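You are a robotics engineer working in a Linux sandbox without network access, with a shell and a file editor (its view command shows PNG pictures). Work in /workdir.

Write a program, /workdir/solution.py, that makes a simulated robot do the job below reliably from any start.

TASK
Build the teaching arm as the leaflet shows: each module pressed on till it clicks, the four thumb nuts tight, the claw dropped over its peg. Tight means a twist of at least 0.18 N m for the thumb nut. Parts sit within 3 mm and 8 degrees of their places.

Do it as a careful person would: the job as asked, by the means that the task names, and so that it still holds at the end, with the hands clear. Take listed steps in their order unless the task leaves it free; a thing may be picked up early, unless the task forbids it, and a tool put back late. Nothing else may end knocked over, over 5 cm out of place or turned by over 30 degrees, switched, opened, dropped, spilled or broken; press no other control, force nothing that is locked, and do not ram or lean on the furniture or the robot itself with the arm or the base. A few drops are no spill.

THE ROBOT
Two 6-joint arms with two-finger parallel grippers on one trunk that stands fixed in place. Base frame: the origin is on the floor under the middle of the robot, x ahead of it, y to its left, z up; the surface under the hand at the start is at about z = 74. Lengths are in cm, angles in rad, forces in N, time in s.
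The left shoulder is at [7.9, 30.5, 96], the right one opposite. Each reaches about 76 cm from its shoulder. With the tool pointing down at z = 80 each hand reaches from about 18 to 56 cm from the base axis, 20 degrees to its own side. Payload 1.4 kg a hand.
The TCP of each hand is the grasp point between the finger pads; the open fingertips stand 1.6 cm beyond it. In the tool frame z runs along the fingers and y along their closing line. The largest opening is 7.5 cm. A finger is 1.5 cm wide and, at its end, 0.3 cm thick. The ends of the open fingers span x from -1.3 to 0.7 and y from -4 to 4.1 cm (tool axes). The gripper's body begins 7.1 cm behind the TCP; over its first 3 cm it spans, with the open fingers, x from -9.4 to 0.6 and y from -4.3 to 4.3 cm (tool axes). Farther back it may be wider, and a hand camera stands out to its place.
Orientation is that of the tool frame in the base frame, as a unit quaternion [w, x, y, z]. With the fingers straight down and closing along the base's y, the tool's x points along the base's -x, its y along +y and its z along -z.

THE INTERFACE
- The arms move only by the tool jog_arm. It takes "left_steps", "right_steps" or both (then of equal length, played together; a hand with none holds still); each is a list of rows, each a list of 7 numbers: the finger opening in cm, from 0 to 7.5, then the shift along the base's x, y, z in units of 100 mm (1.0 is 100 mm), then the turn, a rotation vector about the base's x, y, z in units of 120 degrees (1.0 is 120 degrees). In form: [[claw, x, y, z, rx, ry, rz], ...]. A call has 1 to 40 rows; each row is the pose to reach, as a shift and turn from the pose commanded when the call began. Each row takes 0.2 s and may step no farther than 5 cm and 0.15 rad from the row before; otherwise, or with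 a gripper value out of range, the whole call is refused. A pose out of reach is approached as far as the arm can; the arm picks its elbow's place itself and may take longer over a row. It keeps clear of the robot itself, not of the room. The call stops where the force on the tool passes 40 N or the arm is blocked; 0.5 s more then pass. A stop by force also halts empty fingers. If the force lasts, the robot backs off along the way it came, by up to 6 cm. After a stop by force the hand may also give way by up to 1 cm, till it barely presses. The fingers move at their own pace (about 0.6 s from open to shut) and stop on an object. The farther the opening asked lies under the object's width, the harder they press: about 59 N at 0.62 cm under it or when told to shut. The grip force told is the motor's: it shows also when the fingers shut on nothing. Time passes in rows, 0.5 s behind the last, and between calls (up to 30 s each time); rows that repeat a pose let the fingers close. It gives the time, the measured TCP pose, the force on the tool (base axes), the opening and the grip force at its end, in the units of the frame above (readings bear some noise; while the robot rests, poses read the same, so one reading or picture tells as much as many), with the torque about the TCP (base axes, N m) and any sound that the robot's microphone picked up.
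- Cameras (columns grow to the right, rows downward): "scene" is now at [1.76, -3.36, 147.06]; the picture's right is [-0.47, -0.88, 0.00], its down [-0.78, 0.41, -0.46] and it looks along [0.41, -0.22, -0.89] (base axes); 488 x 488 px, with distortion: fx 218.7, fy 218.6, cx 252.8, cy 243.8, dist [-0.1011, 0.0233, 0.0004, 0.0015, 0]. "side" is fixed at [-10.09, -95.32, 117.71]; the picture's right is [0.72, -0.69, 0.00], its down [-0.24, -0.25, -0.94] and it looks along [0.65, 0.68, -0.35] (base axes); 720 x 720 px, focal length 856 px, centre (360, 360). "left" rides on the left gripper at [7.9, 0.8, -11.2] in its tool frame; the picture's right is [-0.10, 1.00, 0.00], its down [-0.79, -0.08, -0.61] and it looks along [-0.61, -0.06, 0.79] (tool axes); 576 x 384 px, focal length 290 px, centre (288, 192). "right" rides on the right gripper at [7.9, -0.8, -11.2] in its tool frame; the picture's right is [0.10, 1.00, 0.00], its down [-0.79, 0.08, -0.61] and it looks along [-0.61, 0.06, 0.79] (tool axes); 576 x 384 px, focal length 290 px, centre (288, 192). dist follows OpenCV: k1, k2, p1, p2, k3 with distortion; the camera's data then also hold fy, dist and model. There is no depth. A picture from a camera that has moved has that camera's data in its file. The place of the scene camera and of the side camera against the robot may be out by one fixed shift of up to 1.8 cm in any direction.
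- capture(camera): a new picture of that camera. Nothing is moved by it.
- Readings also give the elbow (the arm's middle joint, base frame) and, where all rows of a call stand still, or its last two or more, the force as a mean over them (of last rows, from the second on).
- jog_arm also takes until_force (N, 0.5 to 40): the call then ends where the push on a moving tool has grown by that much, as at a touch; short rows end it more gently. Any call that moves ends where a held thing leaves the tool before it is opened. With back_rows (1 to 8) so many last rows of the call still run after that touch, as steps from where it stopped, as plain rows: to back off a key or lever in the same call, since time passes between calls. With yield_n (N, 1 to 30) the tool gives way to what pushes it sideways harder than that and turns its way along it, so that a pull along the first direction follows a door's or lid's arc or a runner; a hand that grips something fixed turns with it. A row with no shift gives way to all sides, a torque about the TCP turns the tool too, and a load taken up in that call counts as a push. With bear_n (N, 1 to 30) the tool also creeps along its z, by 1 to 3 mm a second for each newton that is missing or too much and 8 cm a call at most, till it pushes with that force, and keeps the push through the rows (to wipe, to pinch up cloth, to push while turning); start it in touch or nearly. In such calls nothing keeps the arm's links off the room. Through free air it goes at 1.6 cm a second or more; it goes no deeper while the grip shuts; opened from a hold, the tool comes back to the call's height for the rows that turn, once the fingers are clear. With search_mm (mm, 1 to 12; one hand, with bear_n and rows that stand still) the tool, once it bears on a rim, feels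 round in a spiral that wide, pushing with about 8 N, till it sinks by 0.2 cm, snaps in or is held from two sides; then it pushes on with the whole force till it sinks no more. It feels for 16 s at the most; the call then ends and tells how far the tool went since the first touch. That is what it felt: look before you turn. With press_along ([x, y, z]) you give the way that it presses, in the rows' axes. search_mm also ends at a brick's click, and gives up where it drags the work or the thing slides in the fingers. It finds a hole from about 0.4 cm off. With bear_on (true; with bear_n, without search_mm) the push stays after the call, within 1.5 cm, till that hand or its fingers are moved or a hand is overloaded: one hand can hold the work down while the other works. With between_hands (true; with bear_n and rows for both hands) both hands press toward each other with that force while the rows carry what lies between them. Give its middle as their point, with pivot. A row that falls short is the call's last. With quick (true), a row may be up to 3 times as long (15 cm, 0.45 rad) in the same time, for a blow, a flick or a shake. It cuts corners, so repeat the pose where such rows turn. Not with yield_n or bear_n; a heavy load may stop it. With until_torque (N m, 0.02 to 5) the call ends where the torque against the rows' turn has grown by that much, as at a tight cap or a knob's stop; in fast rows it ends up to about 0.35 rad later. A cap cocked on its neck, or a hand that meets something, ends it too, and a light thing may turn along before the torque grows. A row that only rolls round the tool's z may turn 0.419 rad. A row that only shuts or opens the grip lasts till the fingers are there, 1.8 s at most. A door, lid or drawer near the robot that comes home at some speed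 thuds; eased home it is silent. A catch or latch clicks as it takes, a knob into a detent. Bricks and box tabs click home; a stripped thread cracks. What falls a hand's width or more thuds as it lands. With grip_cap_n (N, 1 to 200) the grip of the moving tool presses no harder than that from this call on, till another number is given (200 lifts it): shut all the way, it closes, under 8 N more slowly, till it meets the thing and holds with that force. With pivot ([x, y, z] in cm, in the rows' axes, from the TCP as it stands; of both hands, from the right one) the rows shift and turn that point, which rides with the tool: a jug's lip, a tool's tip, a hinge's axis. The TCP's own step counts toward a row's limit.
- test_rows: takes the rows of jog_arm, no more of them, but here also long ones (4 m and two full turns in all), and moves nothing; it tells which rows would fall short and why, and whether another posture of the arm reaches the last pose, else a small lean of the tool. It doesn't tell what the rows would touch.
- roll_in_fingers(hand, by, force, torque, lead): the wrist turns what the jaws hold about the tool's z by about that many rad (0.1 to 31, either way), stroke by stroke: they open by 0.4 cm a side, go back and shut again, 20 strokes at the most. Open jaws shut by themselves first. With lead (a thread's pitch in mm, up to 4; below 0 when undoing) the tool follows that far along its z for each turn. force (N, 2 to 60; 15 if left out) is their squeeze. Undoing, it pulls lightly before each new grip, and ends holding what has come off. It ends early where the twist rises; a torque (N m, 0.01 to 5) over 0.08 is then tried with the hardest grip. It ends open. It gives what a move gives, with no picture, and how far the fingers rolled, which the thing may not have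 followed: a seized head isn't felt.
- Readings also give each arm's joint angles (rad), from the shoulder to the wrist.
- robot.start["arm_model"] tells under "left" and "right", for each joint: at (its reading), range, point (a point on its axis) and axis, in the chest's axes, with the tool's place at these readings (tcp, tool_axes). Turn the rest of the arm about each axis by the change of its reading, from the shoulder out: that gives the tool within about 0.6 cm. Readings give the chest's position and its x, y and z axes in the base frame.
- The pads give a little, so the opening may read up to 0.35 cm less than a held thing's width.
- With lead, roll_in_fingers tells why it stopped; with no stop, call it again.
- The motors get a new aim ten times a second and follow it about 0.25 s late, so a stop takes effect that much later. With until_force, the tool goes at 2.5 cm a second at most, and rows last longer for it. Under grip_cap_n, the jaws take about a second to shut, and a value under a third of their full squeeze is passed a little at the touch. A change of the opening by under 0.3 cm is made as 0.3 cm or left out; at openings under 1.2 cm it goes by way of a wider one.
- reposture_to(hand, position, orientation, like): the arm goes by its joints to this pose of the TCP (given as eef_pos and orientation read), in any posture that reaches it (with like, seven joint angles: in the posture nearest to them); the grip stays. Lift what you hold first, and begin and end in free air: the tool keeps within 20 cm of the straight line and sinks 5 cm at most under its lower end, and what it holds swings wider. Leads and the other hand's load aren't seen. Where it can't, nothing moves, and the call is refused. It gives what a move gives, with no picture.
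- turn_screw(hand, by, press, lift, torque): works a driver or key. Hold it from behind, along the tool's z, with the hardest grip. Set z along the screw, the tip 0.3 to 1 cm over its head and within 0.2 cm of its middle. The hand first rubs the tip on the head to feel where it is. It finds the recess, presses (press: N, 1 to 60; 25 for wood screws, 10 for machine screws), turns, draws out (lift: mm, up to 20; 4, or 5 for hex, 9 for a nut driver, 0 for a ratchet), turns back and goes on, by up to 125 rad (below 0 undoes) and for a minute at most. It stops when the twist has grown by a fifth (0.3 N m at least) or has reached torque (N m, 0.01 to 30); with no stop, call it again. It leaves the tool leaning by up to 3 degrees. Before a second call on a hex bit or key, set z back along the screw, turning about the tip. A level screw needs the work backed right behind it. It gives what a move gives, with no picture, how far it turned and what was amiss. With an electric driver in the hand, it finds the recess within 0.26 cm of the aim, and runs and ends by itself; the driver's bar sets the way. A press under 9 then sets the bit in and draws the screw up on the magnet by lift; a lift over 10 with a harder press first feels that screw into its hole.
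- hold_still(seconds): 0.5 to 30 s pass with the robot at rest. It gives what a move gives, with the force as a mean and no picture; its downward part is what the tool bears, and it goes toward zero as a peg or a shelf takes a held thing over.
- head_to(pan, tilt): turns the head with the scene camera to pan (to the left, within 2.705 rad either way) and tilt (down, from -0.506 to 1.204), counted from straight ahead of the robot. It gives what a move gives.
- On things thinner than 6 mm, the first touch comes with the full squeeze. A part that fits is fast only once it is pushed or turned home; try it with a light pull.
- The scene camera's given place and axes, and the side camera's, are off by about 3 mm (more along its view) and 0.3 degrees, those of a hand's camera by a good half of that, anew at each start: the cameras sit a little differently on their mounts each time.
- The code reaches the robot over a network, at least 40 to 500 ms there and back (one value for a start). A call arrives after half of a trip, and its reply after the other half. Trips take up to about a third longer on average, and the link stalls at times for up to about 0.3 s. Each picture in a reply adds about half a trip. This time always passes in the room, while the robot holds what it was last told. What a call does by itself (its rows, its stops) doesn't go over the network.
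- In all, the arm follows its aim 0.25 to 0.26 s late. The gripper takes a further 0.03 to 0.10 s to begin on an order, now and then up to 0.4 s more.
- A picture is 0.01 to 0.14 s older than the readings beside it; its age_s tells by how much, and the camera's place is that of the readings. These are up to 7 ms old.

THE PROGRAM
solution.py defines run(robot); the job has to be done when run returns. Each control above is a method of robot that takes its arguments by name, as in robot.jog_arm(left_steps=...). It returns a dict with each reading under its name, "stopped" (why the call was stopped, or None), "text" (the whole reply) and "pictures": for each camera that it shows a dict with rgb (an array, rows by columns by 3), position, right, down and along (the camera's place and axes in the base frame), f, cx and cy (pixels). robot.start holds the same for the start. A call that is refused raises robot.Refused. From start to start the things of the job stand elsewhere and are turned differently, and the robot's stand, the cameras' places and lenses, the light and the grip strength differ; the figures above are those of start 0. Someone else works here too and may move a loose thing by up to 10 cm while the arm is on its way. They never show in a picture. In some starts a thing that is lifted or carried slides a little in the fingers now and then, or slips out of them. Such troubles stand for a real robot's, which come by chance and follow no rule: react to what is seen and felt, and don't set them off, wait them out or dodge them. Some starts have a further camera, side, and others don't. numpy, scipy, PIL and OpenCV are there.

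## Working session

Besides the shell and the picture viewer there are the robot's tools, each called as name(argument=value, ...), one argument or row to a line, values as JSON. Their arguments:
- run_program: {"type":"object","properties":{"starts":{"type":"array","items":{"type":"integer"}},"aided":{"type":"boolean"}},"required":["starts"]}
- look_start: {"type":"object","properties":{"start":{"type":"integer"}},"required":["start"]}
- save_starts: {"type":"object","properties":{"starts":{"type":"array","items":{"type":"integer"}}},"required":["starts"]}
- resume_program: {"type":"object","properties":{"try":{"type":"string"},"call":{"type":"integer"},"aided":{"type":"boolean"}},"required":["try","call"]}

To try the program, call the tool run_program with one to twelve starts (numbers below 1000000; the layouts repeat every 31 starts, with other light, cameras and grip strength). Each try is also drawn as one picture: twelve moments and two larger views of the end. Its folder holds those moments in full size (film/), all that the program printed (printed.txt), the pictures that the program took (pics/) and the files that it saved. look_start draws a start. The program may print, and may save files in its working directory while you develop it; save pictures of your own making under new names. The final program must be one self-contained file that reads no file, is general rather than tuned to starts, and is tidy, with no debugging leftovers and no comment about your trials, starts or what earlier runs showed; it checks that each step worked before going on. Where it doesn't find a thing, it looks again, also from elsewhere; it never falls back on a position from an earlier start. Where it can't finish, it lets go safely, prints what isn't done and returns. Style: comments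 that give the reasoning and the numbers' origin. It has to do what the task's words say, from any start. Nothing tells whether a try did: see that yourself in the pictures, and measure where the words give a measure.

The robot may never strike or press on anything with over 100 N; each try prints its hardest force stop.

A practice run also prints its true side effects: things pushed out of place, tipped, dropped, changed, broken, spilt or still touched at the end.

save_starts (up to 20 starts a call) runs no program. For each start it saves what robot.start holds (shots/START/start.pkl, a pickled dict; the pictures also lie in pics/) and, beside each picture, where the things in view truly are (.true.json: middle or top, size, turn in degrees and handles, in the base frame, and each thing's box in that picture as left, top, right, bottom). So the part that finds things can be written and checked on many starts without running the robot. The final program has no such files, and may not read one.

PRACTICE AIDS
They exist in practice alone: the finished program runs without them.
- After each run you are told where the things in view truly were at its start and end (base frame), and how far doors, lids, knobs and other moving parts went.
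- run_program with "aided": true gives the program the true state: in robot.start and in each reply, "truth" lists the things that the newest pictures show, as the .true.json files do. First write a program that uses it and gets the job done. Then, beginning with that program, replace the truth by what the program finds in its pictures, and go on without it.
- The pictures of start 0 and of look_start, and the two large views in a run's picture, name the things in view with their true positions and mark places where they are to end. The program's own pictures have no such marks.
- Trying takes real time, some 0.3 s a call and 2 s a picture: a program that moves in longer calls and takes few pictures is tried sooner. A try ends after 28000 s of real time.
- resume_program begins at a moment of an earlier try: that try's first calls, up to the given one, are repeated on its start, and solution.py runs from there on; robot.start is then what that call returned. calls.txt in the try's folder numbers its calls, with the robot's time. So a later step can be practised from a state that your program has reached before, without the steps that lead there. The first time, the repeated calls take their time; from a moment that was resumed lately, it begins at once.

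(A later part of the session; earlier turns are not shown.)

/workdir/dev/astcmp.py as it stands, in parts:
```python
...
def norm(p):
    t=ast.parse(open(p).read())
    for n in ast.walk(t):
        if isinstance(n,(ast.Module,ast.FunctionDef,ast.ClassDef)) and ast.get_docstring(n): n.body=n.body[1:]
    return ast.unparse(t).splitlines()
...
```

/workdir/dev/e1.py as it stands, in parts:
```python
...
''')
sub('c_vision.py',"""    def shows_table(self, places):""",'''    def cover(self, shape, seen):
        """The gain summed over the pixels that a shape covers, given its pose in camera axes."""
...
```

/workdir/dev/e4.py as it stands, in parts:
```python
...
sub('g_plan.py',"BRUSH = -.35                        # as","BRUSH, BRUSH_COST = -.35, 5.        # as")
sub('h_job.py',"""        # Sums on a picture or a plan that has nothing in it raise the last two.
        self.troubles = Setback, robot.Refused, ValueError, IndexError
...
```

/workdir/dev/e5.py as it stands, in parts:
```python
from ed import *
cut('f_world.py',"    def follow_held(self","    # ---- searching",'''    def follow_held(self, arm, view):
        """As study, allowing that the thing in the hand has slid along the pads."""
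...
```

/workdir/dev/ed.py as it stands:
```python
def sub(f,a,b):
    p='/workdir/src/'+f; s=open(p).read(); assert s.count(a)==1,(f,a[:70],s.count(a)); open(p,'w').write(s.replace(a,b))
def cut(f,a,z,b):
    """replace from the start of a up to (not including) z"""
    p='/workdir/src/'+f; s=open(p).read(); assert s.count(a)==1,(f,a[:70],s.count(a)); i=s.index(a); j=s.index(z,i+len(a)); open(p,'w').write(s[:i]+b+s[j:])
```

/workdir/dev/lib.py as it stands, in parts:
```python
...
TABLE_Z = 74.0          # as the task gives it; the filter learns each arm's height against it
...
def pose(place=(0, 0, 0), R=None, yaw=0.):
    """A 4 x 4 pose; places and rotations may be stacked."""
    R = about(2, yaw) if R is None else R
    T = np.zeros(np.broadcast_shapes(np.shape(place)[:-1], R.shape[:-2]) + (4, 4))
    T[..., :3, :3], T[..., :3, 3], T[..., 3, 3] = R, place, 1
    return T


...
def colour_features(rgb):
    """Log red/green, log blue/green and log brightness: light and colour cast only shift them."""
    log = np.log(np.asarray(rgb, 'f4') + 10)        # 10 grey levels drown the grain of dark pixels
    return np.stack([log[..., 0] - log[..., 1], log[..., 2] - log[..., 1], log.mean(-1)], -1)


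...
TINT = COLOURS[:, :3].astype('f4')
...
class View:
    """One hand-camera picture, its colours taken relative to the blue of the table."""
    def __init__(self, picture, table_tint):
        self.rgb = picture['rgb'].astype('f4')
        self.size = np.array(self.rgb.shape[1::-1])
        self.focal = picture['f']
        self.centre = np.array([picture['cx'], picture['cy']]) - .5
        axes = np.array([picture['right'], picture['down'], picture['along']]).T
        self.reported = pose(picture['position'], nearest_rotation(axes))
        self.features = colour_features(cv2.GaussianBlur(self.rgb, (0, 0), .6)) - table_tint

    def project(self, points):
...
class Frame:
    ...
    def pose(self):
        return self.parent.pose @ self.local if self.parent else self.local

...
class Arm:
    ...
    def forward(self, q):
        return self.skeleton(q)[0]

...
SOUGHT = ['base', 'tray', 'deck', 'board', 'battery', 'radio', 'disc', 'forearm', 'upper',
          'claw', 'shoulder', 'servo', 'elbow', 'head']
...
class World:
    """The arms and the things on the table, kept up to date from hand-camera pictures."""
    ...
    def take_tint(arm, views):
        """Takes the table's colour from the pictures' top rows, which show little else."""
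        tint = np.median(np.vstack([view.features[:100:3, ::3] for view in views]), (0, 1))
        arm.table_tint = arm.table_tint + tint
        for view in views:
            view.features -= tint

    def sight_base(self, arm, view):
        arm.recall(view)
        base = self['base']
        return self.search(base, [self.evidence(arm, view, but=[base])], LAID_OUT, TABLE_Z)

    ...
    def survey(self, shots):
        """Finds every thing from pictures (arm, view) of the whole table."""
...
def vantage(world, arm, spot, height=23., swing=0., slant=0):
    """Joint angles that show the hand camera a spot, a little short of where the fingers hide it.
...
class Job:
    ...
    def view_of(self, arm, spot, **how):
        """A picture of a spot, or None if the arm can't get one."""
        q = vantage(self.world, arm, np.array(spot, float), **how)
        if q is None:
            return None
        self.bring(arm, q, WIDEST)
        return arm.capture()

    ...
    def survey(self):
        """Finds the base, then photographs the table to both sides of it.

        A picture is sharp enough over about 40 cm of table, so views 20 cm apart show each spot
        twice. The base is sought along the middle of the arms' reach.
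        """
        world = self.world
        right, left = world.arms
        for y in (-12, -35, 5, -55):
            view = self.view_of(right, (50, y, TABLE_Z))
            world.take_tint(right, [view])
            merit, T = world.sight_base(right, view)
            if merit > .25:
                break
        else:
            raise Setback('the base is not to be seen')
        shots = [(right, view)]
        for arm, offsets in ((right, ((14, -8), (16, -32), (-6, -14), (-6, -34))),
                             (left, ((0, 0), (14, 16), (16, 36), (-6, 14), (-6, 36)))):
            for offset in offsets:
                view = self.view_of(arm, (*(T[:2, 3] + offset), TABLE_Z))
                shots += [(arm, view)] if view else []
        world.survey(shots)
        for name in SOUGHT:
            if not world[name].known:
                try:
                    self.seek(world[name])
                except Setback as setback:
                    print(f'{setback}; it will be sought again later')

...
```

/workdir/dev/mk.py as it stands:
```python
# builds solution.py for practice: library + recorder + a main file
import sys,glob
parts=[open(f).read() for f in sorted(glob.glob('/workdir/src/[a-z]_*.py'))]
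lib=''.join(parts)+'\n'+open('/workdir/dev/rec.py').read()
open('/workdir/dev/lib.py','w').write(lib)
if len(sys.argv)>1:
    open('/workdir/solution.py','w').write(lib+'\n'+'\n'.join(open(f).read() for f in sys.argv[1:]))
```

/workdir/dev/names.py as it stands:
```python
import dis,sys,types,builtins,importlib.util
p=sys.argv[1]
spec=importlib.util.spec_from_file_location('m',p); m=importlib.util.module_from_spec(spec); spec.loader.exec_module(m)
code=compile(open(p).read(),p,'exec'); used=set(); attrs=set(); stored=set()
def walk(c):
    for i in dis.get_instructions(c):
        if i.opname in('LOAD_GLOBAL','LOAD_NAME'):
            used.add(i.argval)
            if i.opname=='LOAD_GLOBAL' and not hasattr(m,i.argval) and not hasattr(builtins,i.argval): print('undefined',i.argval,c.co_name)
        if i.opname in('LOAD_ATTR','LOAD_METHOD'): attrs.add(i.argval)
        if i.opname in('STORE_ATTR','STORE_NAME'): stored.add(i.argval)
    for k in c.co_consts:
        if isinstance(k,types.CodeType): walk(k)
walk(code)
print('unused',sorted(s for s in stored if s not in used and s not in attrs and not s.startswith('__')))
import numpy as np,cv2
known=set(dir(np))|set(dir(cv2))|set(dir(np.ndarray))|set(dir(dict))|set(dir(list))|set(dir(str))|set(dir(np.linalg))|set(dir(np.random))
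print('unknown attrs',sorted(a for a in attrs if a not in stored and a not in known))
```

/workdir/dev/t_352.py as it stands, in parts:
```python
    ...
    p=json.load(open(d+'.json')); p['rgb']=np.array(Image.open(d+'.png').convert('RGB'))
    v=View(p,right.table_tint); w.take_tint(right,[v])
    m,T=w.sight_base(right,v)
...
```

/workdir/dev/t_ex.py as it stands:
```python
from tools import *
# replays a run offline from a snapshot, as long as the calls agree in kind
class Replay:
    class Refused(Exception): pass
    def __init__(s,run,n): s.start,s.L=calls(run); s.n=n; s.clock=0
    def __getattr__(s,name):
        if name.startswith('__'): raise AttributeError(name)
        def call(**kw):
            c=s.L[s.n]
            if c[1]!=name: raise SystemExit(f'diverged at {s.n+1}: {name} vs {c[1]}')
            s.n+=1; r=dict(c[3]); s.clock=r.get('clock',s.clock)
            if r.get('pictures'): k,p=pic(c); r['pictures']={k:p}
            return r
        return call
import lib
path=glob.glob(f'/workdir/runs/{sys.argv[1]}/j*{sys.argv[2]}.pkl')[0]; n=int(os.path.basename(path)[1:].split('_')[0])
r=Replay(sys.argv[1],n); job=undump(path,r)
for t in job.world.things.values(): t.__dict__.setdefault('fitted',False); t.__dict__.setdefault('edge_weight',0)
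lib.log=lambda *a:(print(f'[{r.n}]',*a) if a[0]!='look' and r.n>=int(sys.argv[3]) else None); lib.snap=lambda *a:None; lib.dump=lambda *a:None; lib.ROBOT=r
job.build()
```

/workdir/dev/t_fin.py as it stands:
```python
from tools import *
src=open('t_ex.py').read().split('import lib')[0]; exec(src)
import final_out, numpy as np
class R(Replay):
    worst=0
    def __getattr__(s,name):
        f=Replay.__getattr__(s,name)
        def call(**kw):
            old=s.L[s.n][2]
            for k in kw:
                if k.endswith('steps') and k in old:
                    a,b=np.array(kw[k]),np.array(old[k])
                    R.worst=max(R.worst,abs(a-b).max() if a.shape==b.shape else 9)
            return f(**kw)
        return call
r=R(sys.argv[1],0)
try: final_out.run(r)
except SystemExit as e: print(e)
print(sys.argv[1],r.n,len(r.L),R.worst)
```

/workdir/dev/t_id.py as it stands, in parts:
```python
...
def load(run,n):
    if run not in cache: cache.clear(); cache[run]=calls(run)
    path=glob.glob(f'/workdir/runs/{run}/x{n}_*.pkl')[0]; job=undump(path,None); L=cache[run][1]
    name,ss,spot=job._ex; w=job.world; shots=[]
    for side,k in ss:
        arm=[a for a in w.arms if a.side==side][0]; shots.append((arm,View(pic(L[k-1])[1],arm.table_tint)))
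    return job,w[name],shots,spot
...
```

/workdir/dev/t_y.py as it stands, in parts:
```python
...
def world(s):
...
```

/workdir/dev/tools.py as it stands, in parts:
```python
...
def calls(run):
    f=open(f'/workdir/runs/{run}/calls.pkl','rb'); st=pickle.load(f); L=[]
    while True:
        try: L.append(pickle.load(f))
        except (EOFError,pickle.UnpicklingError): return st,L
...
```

```bash
cd /workdir/dev; cp lib.py lib_old.py; python - <<'E'
from ed import *
sub('c_vision.py',"""        self.features = colour_features(cv2.GaussianBlur(self.rgb, (0, 0), .6)) - table_tint
""","""        smooth = cv2.GaussianBlur(self.rgb, (0, 0), .6)
        self.colours = colour_features(smooth)
        # In strong light the blue alone is cut off at 255; the grain blurs that by some 7 levels.
        self.clipped = (smooth[..., 2] > 248) & (smooth[..., :2].max(-1) < 248)
        self.set_tint(table_tint)

    def set_tint(self, table_tint):
        \"\"\"Clipped blue is made up from the red, along the line from the table's colour to white.\"\"\"
        self.features = self.colours - table_tint
        red, blue, _ = np.moveaxis(self.features, -1, 0)
        np.maximum(blue, red * TINT[WHITE, 1] / TINT[WHITE, 0], out=blue, where=self.clipped)
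""")
cut('f_world.py',"        tint = np.median(np.vstack([view.features[:100:3","\n    def sight_base","""        colours = np.vstack([view.colours[:100:3, ::3] for view in views])
        clipped = np.vstack([view.clipped[:100:3, ::3] for view in views])
        arm.table_tint = np.median(colours, (0, 1))
        # Where much is clipped, the shadows on the table (its red within 0.04) still tell its blue.
        shade = (abs(colours[..., 0] - arm.table_tint[0]) < .04) & ~clipped
        if shade.any():
            arm.table_tint[1] = np.median(colours[shade, 1])
        for view in views:
            view.set_tint(arm.table_tint)
""")
E
python mk.py; sed -n 326,345p ../src/f_world.py; sed -i 's/w.take_tint(right,\[v\])/w.take_tint(right,[v])/' t_352.py; python t_352.py
cat > t_sv2.py <<'E'
import sys,importlib
from tools import *
from PIL import Image
def go(L,run):
    st,_=calls(run)
    if 'pictures' not in st or not isinstance(st['pictures']['left']['rgb'],np.ndarray) or st['pictures']['left']['rgb'].ndim<3:
        st=dict(st); st['pictures']={s:dict(json.load(open(f'/workdir/runs/{run}/pics/000_{s}.json')),rgb=np.array(Image.open(f'/workdir/runs/{run}/pics/000_{s}.png').convert('RGB'))) for s in ('left','right')}
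    class R:
        start=st
    L.log=lambda *a:None; L.snap=lambda *a:None
    w=L.World(R); shots=[]
    fs=sorted(glob.glob(f'/workdir/runs/{run}/pics/*.png'),key=lambda f:int(os.path.basename(f).split('_')[0]))
    fs=[f for f in fs if not os.path.basename(f).startswith('000')]
    seen_left=False
    for f in fs:
        side=f[:-4].split('_')[-1]
        if seen_left and (side=='right' or sum(a.side=='left' for a,_ in shots)==5): break
        seen_left|=side=='left'
        arm=w.arms[side=='left']
        p=json.load(open(f[:-4]+'.json')); p['rgb']=np.array(Image.open(f).convert('RGB'))
        v=L.View(p,arm.table_tint)
        if not shots: w.take_tint(arm,[v]); m0=w.sight_base(arm,v)[0]
        shots.append((arm,v))
    w.survey(shots)
    print(run,L.__name__.ljust(7),'%.2f'%m0,[a.table_tint[1].round(3) for a in w.arms],' '.join('%s %.2f/%.2f'%(n[:3],getattr(w[n],'merit',0),w[n].support) for n in L.SOUGHT),flush=True)
    return w
for run in sys.argv[1:]:
    a,b=[go(importlib.import_module(m),run) for m in ('lib_old','lib')]
    print('   moved',{n:round(float(np.linalg.norm(a[n].pose[:3,3]-b[n].pose[:3,3])),1) for n in SOUGHT if np.linalg.norm(a[n].pose[:3,3]-b[n].pose[:3,3])>.3})
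E
(python t_sv2.py 036_start259 035_start221 041_start345 > a.txt 2>&1 &  python t_sv2.py 028_start128 038_start323 033_start204 > b.txt 2>&1; wait); cat a.txt b.txt
```

```text
    # ---- the first look round

    @staticmethod
    def take_tint(arm, views):
        """Takes the table's colour from the pictures' top rows, which show little else."""
        colours = np.vstack([view.colours[:100:3, ::3] for view in views])
        clipped = np.vstack([view.clipped[:100:3, ::3] for view in views])
        arm.table_tint = np.median(colours, (0, 1))
        # Where much is clipped, the shadows on the table (its red within 0.04) still tell its blue.
        shade = (abs(colours[..., 0] - arm.table_tint[0]) < .04) & ~clipped
        if shade.any():
            arm.table_tint[1] = np.median(colours[shade, 1])
        for view in views:
            view.set_tint(arm.table_tint)

    def sight_base(self, arm, view):
        arm.recall(view)
        base = self['base']
        return self.search(base, [self.evidence(arm, view, but=[base])], LAID_OUT, TABLE_Z)
002 [-0.2   0.24  5.37] 0.6710109496839123 (array([ 49.33, -27.05,  74.  ]), np.float64(-79.89680927971078))
  like max class counts [    0 19865  5401   166  3414  6783  1102   289  1397    35    37  5218   982  3738  6869]
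slate [ 0.13 -0.07 -0.44] rgb [114. 124. 148.]
table near [-0.01  0.01  0.06] rgb [181. 227. 255.]
orange [ 0.59 -0.71 -0.22]
leaflet [ 0.19 -0.23  0.2 ] [249.5 254.  255. ]
finger [ 0.13 -0.1  -0.74]
005 [-0.21  0.24  5.39] 0.6349932146407121 (array([ 47.31, -26.85,  74.  ]), np.float64(-80.24336982192558))
  like max class counts [    0 23927  3499   400  3630  2478  1878    43   480     0   382  4999  1487  1804 10289]
slate [ 0.14 -0.08 -0.46] rgb [115. 125. 149.]
table near [ 0.   -0.    0.02] rgb [177. 221. 255.]
orange [ 0.59 -0.64 -0.21]
finger [ 0.16 -0.13 -0.74]
007 [-0.21  0.24  5.15] 0.04840589461063562 (array([ 51.6 , -24.98,  74.  ]), np.float64(-51.07016061176049))
  like max class counts [    0 20818 10394   132  1693  8464   788   326   112     0     0  2798   799  6179  2793]
010 [-0.22  0.25  5.36] 0.46124558677782823 (array([ 44.91, -26.72,  74.  ]), np.float64(-80.67993635586885))
  like max class counts [    0 20901  3331  1103  2143  3285  1115    35   640    59   442  8770  1060  1941 10471]
036_start259 lib_old 0.70 [np.float32(0.16), np.float32(0.082)] bas 0.00/0.85 tra 0.19/0.83 dec 0.89/0.80 boa 0.20/0.75 bat 0.91/0.84 rad 0.20/0.83 dis 0.57/0.85 for 0.50/0.79 upp 0.21/0.80 cla 0.56/0.81 sho 0.44/0.83 ser 0.39/0.82 elb 0.32/0.85 hea 0.03/0.80
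036_start259 lib     0.71 [np.float32(0.166), np.float32(0.159)] bas 0.00/0.85 tra 0.67/0.85 dec 0.87/0.80 boa 0.21/0.75 bat 0.86/0.84 rad 0.23/0.83 dis 0.77/0.84 for 0.53/0.79 upp 0.30/0.80 cla 0.60/0.81 sho 0.49/0.83 ser 0.50/0.83 elb 0.58/0.86 hea 0.71/0.83
   moved {}
035_start221 lib_old 0.60 [np.float32(0.199), np.float32(0.158)] bas 0.00/0.84 tra 0.67/0.87 dec 0.91/0.82 boa 0.27/0.76 bat 0.90/0.85 rad 0.38/0.83 dis 0.76/0.85 for 0.52/0.81 upp 0.28/0.82 cla 0.56/0.81 sho 0.48/0.85 ser 0.42/0.82 elb 0.50/0.84 hea 0.59/0.85
035_start221 lib     0.60 [np.float32(0.209), np.float32(0.16)] bas 0.00/0.84 tra 0.67/0.87 dec 0.91/0.84 boa 0.28/0.76 bat 0.90/0.85 rad 0.38/0.82 dis 0.78/0.85 for 0.54/0.83 upp 0.27/0.81 cla 0.57/0.80 sho 0.50/0.85 ser 0.42/0.82 elb 0.51/0.84 hea 0.62/0.85
   moved {}
041_start345 lib_old 0.62 [np.float32(0.167), np.float32(0.177)] bas 0.00/0.85 tra 0.65/0.87 dec 0.91/0.83 boa 0.31/0.76 bat 0.94/0.85 rad 0.41/0.79 dis 0.76/0.86 for 0.58/0.80 upp 0.29/0.80 cla 0.59/0.84 sho 0.52/0.85 ser 0.53/0.83 elb 0.59/0.86 hea 0.60/0.86
041_start345 lib     0.62 [np.float32(0.168), np.float32(0.179)] bas 0.00/0.85 tra 0.66/0.87 dec 0.93/0.83 boa 0.31/0.76 bat 0.94/0.85 rad 0.42/0.78 dis 0.76/0.86 for 0.58/0.80 upp 0.29/0.80 cla 0.59/0.84 sho 0.52/0.85 ser 0.55/0.83 elb 0.59/0.86 hea 0.61/0.86
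   moved {}
028_start128 lib_old 0.62 [np.float32(0.213), np.float32(0.228)] bas 0.00/0.85 tra 0.68/0.86 dec 0.91/0.82 boa 0.31/0.77 bat 0.93/0.86 rad 0.37/0.85 dis 0.75/0.86 for 0.58/0.83 upp 0.30/0.82 cla 0.58/0.83 sho 0.51/0.84 ser 0.45/0.83 elb 0.51/0.85 hea 0.61/0.84
028_start128 lib     0.63 [np.float32(0.214), np.float32(0.24)] bas 0.00/0.85 tra 0.67/0.86 dec 0.91/0.82 boa 0.31/0.77 bat 0.92/0.86 rad 0.37/0.85 dis 0.77/0.87 for 0.58/0.84 upp 0.30/0.82 cla 0.59/0.82 sho 0.51/0.85 ser 0.45/0.83 elb 0.52/0.85 hea 0.59/0.84
   moved {}
038_start323 lib_old 0.56 [np.float32(0.233), np.float32(0.175)] bas 0.00/0.85 tra 0.65/0.85 dec 0.90/0.85 boa 0.32/0.81 bat 0.93/0.85 rad 0.27/0.77 dis 0.75/0.86 for 0.61/0.85 upp 0.32/0.83 cla 0.66/0.82 sho 0.57/0.84 ser 0.50/0.85 elb 0.52/0.84 hea 0.53/0.83
038_start323 lib     0.56 [np.float32(0.235), np.float32(0.186)] bas 0.00/0.84 tra 0.66/0.85 dec 0.91/0.85 boa 0.32/0.81 bat 0.92/0.85 rad 0.36/0.82 dis 0.78/0.87 for 0.62/0.85 upp 0.33/0.83 cla 0.69/0.82 sho 0.57/0.84 ser 0.49/0.85 elb 0.54/0.84 hea 0.56/0.83
   moved {}
033_start204 lib_old 0.73 [np.float32(0.156), np.float32(0.137)] bas 0.00/0.86 tra 0.50/0.84 dec 0.90/0.81 boa 0.25/0.80 bat 0.92/0.86 rad 0.38/0.83 dis 0.73/0.87 for 0.59/0.80 upp 0.34/0.83 cla 0.70/0.82 sho 0.52/0.85 ser 0.42/0.85 elb 0.46/0.83 hea 0.11/0.81
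033_start204 lib     0.73 [np.float32(0.157), np.float32(0.141)] bas 0.00/0.86 tra 0.51/0.84 dec 0.91/0.82 boa 0.24/0.80 bat 0.91/0.86 rad 0.36/0.83 dis 0.74/0.87 for 0.60/0.80 upp 0.35/0.83 cla 0.70/0.82 sho 0.52/0.85 ser 0.41/0.85 elb 0.46/0.83 hea 0.13/0.80
   moved {}
```

```bash
cd /workdir/dev; grep -n "def vantage" -A32 ../src/g_plan.py; python - <<'E'
from ed import *
sub('h_job.py',"""        twice. The base is sought along the middle of the arms' reach.
""","""        twice. The base is sought along the middle of the arms' reach, then from another side.
""")
sub('h_job.py',"""        for y in (-12, -35, 5, -55):
            view = self.view_of(right, (50, y, TABLE_Z))
            world.take_tint(right, [view])
""","""        for swing, y in itertools.product((0, .6), (-12, -35, 5, -55)):
            view = self.view_of(right, (50, y, TABLE_Z), swing=swing)
            if not view:
                continue
            world.take_tint(right, [view])
""")
E
python mk.py; cat > t_v.py <<'E'
from tools import *
import lib
st=pickle.load(open('/workdir/shots/352/start.pkl','rb'))
class R:
    start=st
w=World(R); right=w.arms[0]
for swing in (0,.6):
    for y in (-12,-35,5,-55):
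        q=vantage(w,right,np.array((50,y,TABLE_Z),float),swing=swing)
        q0=vantage(w,right,np.array((50,y,TABLE_Z),float))
        print(swing,y,None if q is None else (right.forward(q)[:3,3], abs(q-q0).max()))
E
python t_v.py; cat final.py | head -40
```

```text
114:def vantage(world, arm, spot, height=23., swing=0., slant=0):
115-    """Joint angles that show the hand camera a spot, a little short of where the fingers hide it.
116-
117-    The tool is that high above the table and heads away from the shoulder, turned by swing; it is
118-    tilted by about slant degrees. The camera looks 38 degrees in from the tool's z, and the spot
119-    is put at 28.
120-    """
121-    way = (spot - arm.foot)[:2]
122-    for rise, tilt in itertools.product((0, 6), (0, 10, 20, 30, -10, -20, 40)):
123-        R = tool_axes(np.arctan2(way[1], way[0]) + swing, (slant + tilt) * DEG)
124-        eye, sight = R @ arm.camera.local[:3, 3], R @ about(1, -28 * DEG) @ UP
125-        length = (TABLE_Z + height + rise + eye[2] - spot[2]) / -sight[2]
126-        q = arm.joints_for(pose(spot - length * sight - eye, R))
127-        if arm.room(q) > .1 and clearance(world, arm, q, WIDEST)[0] > 2:
128-            return q
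129-    return None
130-
131-
132-# ---------------------------------------------------------------- choosing grips
133-
134-PAD = np.array([-.4, 0, .9])        # the middle of a fingertip's pad, in the tool frame
135-FIRST_TURN = -50 * DEG              # what a nut is turned by before it is let go
136-BRUSH, BRUSH_COST = -.35, 5.        # as a last resort, a finger may nudge a neighbour this far
137-
138-# Costs only rank the choices. An easy move comes to about 0.5 and an awkward one to 2; a cost of 1
139-# is what a tool tilted by 45 degrees adds, or a joint that is 0.13 rad from its limit.
140-
141-# The closing direction in degrees (None: any), the place and width between the pads, the least
142-# height of the fingertips, the best height of the pads and the top of the faces that they press,
143-# all in the part's frame; then what speaks against the hold, how much of the width is a boss that
144-# the pads may miss, and how much wider the fingers open.
145-Hold = collections.namedtuple('Hold', 'closing x y width floor best top cost boss spare',
146-                              defaults=[0., 0., 2.4])
0 -12 (array([ 35.06, -17.23,  97.  ]), np.float64(0.0))
0 -35 (array([ 39.86, -33.03,  97.  ]), np.float64(0.0))
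0 5 (array([37.12, -4.2 , 97.  ]), np.float64(0.0))
0 -55 (array([ 36.66, -46.48,  97.  ]), np.float64(0.0))
0.6 -12 (array([ 40.62, -24.75,  97.  ]), np.float64(0.8246339243330226))
0.6 -35 (array([ 40.51, -39.1 ,  97.  ]), np.float64(0.6893645750807581))
0.6 5 (array([44.56, -9.87, 97.  ]), np.float64(0.7793534803612068))
0.6 -55 (array([ 34.18, -55.5 ,  97.  ]), np.float64(0.8062464038611393))
# builds the final solution.py: sources without the #DEV lines
import glob,sys,re
text=''.join(open(f).read() for f in sorted(glob.glob('/workdir/src/[a-z]_*.py')))
text=''.join(l for l in text.splitlines(True) if not l.rstrip().endswith('#DEV'))
text+='\n\ndef run(robot):\n    Job(robot).run()\n'
open(sys.argv[1] if len(sys.argv)>1 else '/workdir/dev/final_out.py','w').write(text)
```

```bash
cd /workdir/dev; python final.py; python final.py /workdir/solution.py; cp ../solution.py ../old/solution_043.py; cp -r ../src ../old/src_043; diff ../old/solution_042.py ../solution.py; awk 'length>100' ../solution.py | wc -l; python names.py 2>&1 | tail -5; timeout 280 python t_fin.py 041_start345 2>&1 | tail -3
```

```text
459c459,469
<         self.features = colour_features(cv2.GaussianBlur(self.rgb, (0, 0), .6)) - table_tint
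---
>         smooth = cv2.GaussianBlur(self.rgb, (0, 0), .6)
>         self.colours = colour_features(smooth)
>         # In strong light the blue alone is cut off at 255; the grain blurs that by some 7 levels.
>         self.clipped = (smooth[..., 2] > 248) & (smooth[..., :2].max(-1) < 248)
>         self.set_tint(table_tint)
> 
>     def set_tint(self, table_tint):
>         """Clipped blue is made up from the red, along the line from the table's colour to white."""
>         self.features = self.colours - table_tint
>         red, blue, _ = np.moveaxis(self.features, -1, 0)
>         np.maximum(blue, red * TINT[WHITE, 1] / TINT[WHITE, 0], out=blue, where=self.clipped)
1468,1469c1478,1484
<         tint = np.median(np.vstack([view.features[:100:3, ::3] for view in views]), (0, 1))
<         arm.table_tint = arm.table_tint + tint
---
>         colours = np.vstack([view.colours[:100:3, ::3] for view in views])
>         clipped = np.vstack([view.clipped[:100:3, ::3] for view in views])
>         arm.table_tint = np.median(colours, (0, 1))
>         # Where much is clipped, the shadows on the table (its red within 0.04) still tell its blue.
>         shade = (abs(colours[..., 0] - arm.table_tint[0]) < .04) & ~clipped
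>         if shade.any():
>             arm.table_tint[1] = np.median(colours[shade, 1])
1471c1486
<             view.features -= tint
---
>             view.set_tint(arm.table_tint)
2493c2508
<         twice. The base is sought along the middle of the arms' reach.
---
>         twice. The base is sought along the middle of the arms' reach, then from another side.
2497,2498c2512,2515
<         for y in (-12, -35, 5, -55):
<             view = self.view_of(right, (50, y, TABLE_Z))
---
>         for swing, y in itertools.product((0, .6), (-12, -35, 5, -55)):
>             view = self.view_of(right, (50, y, TABLE_Z), swing=swing)
>             if not view:
>                 continue
0
Traceback (most recent call last):
  File "/workdir/dev/names.py", line 2, in <module>
    p=sys.argv[1]
      ~~~~~~~~^^^
IndexError: list index out of range
claw: it lies elsewhere than thought
The teaching arm is built.
041_start345 816 816 0.01309541038815576
```

```bash
cd /workdir/dev; python names.py /workdir/solution.py | tail -5; ls ../runs | grep -E "start(36[0-9]|370)$" | wc -l
```

```text
unused ['blame']
unknown attrs ['Refused', 'as_matrix', 'boss', 'cache', 'closing', 'equations', 'groupby', 'jog_arm', 'namedtuple', 'product', 'release', 'spare', 'spin', 'start', 'suppress', 'top', 'x', 'y']
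0
```

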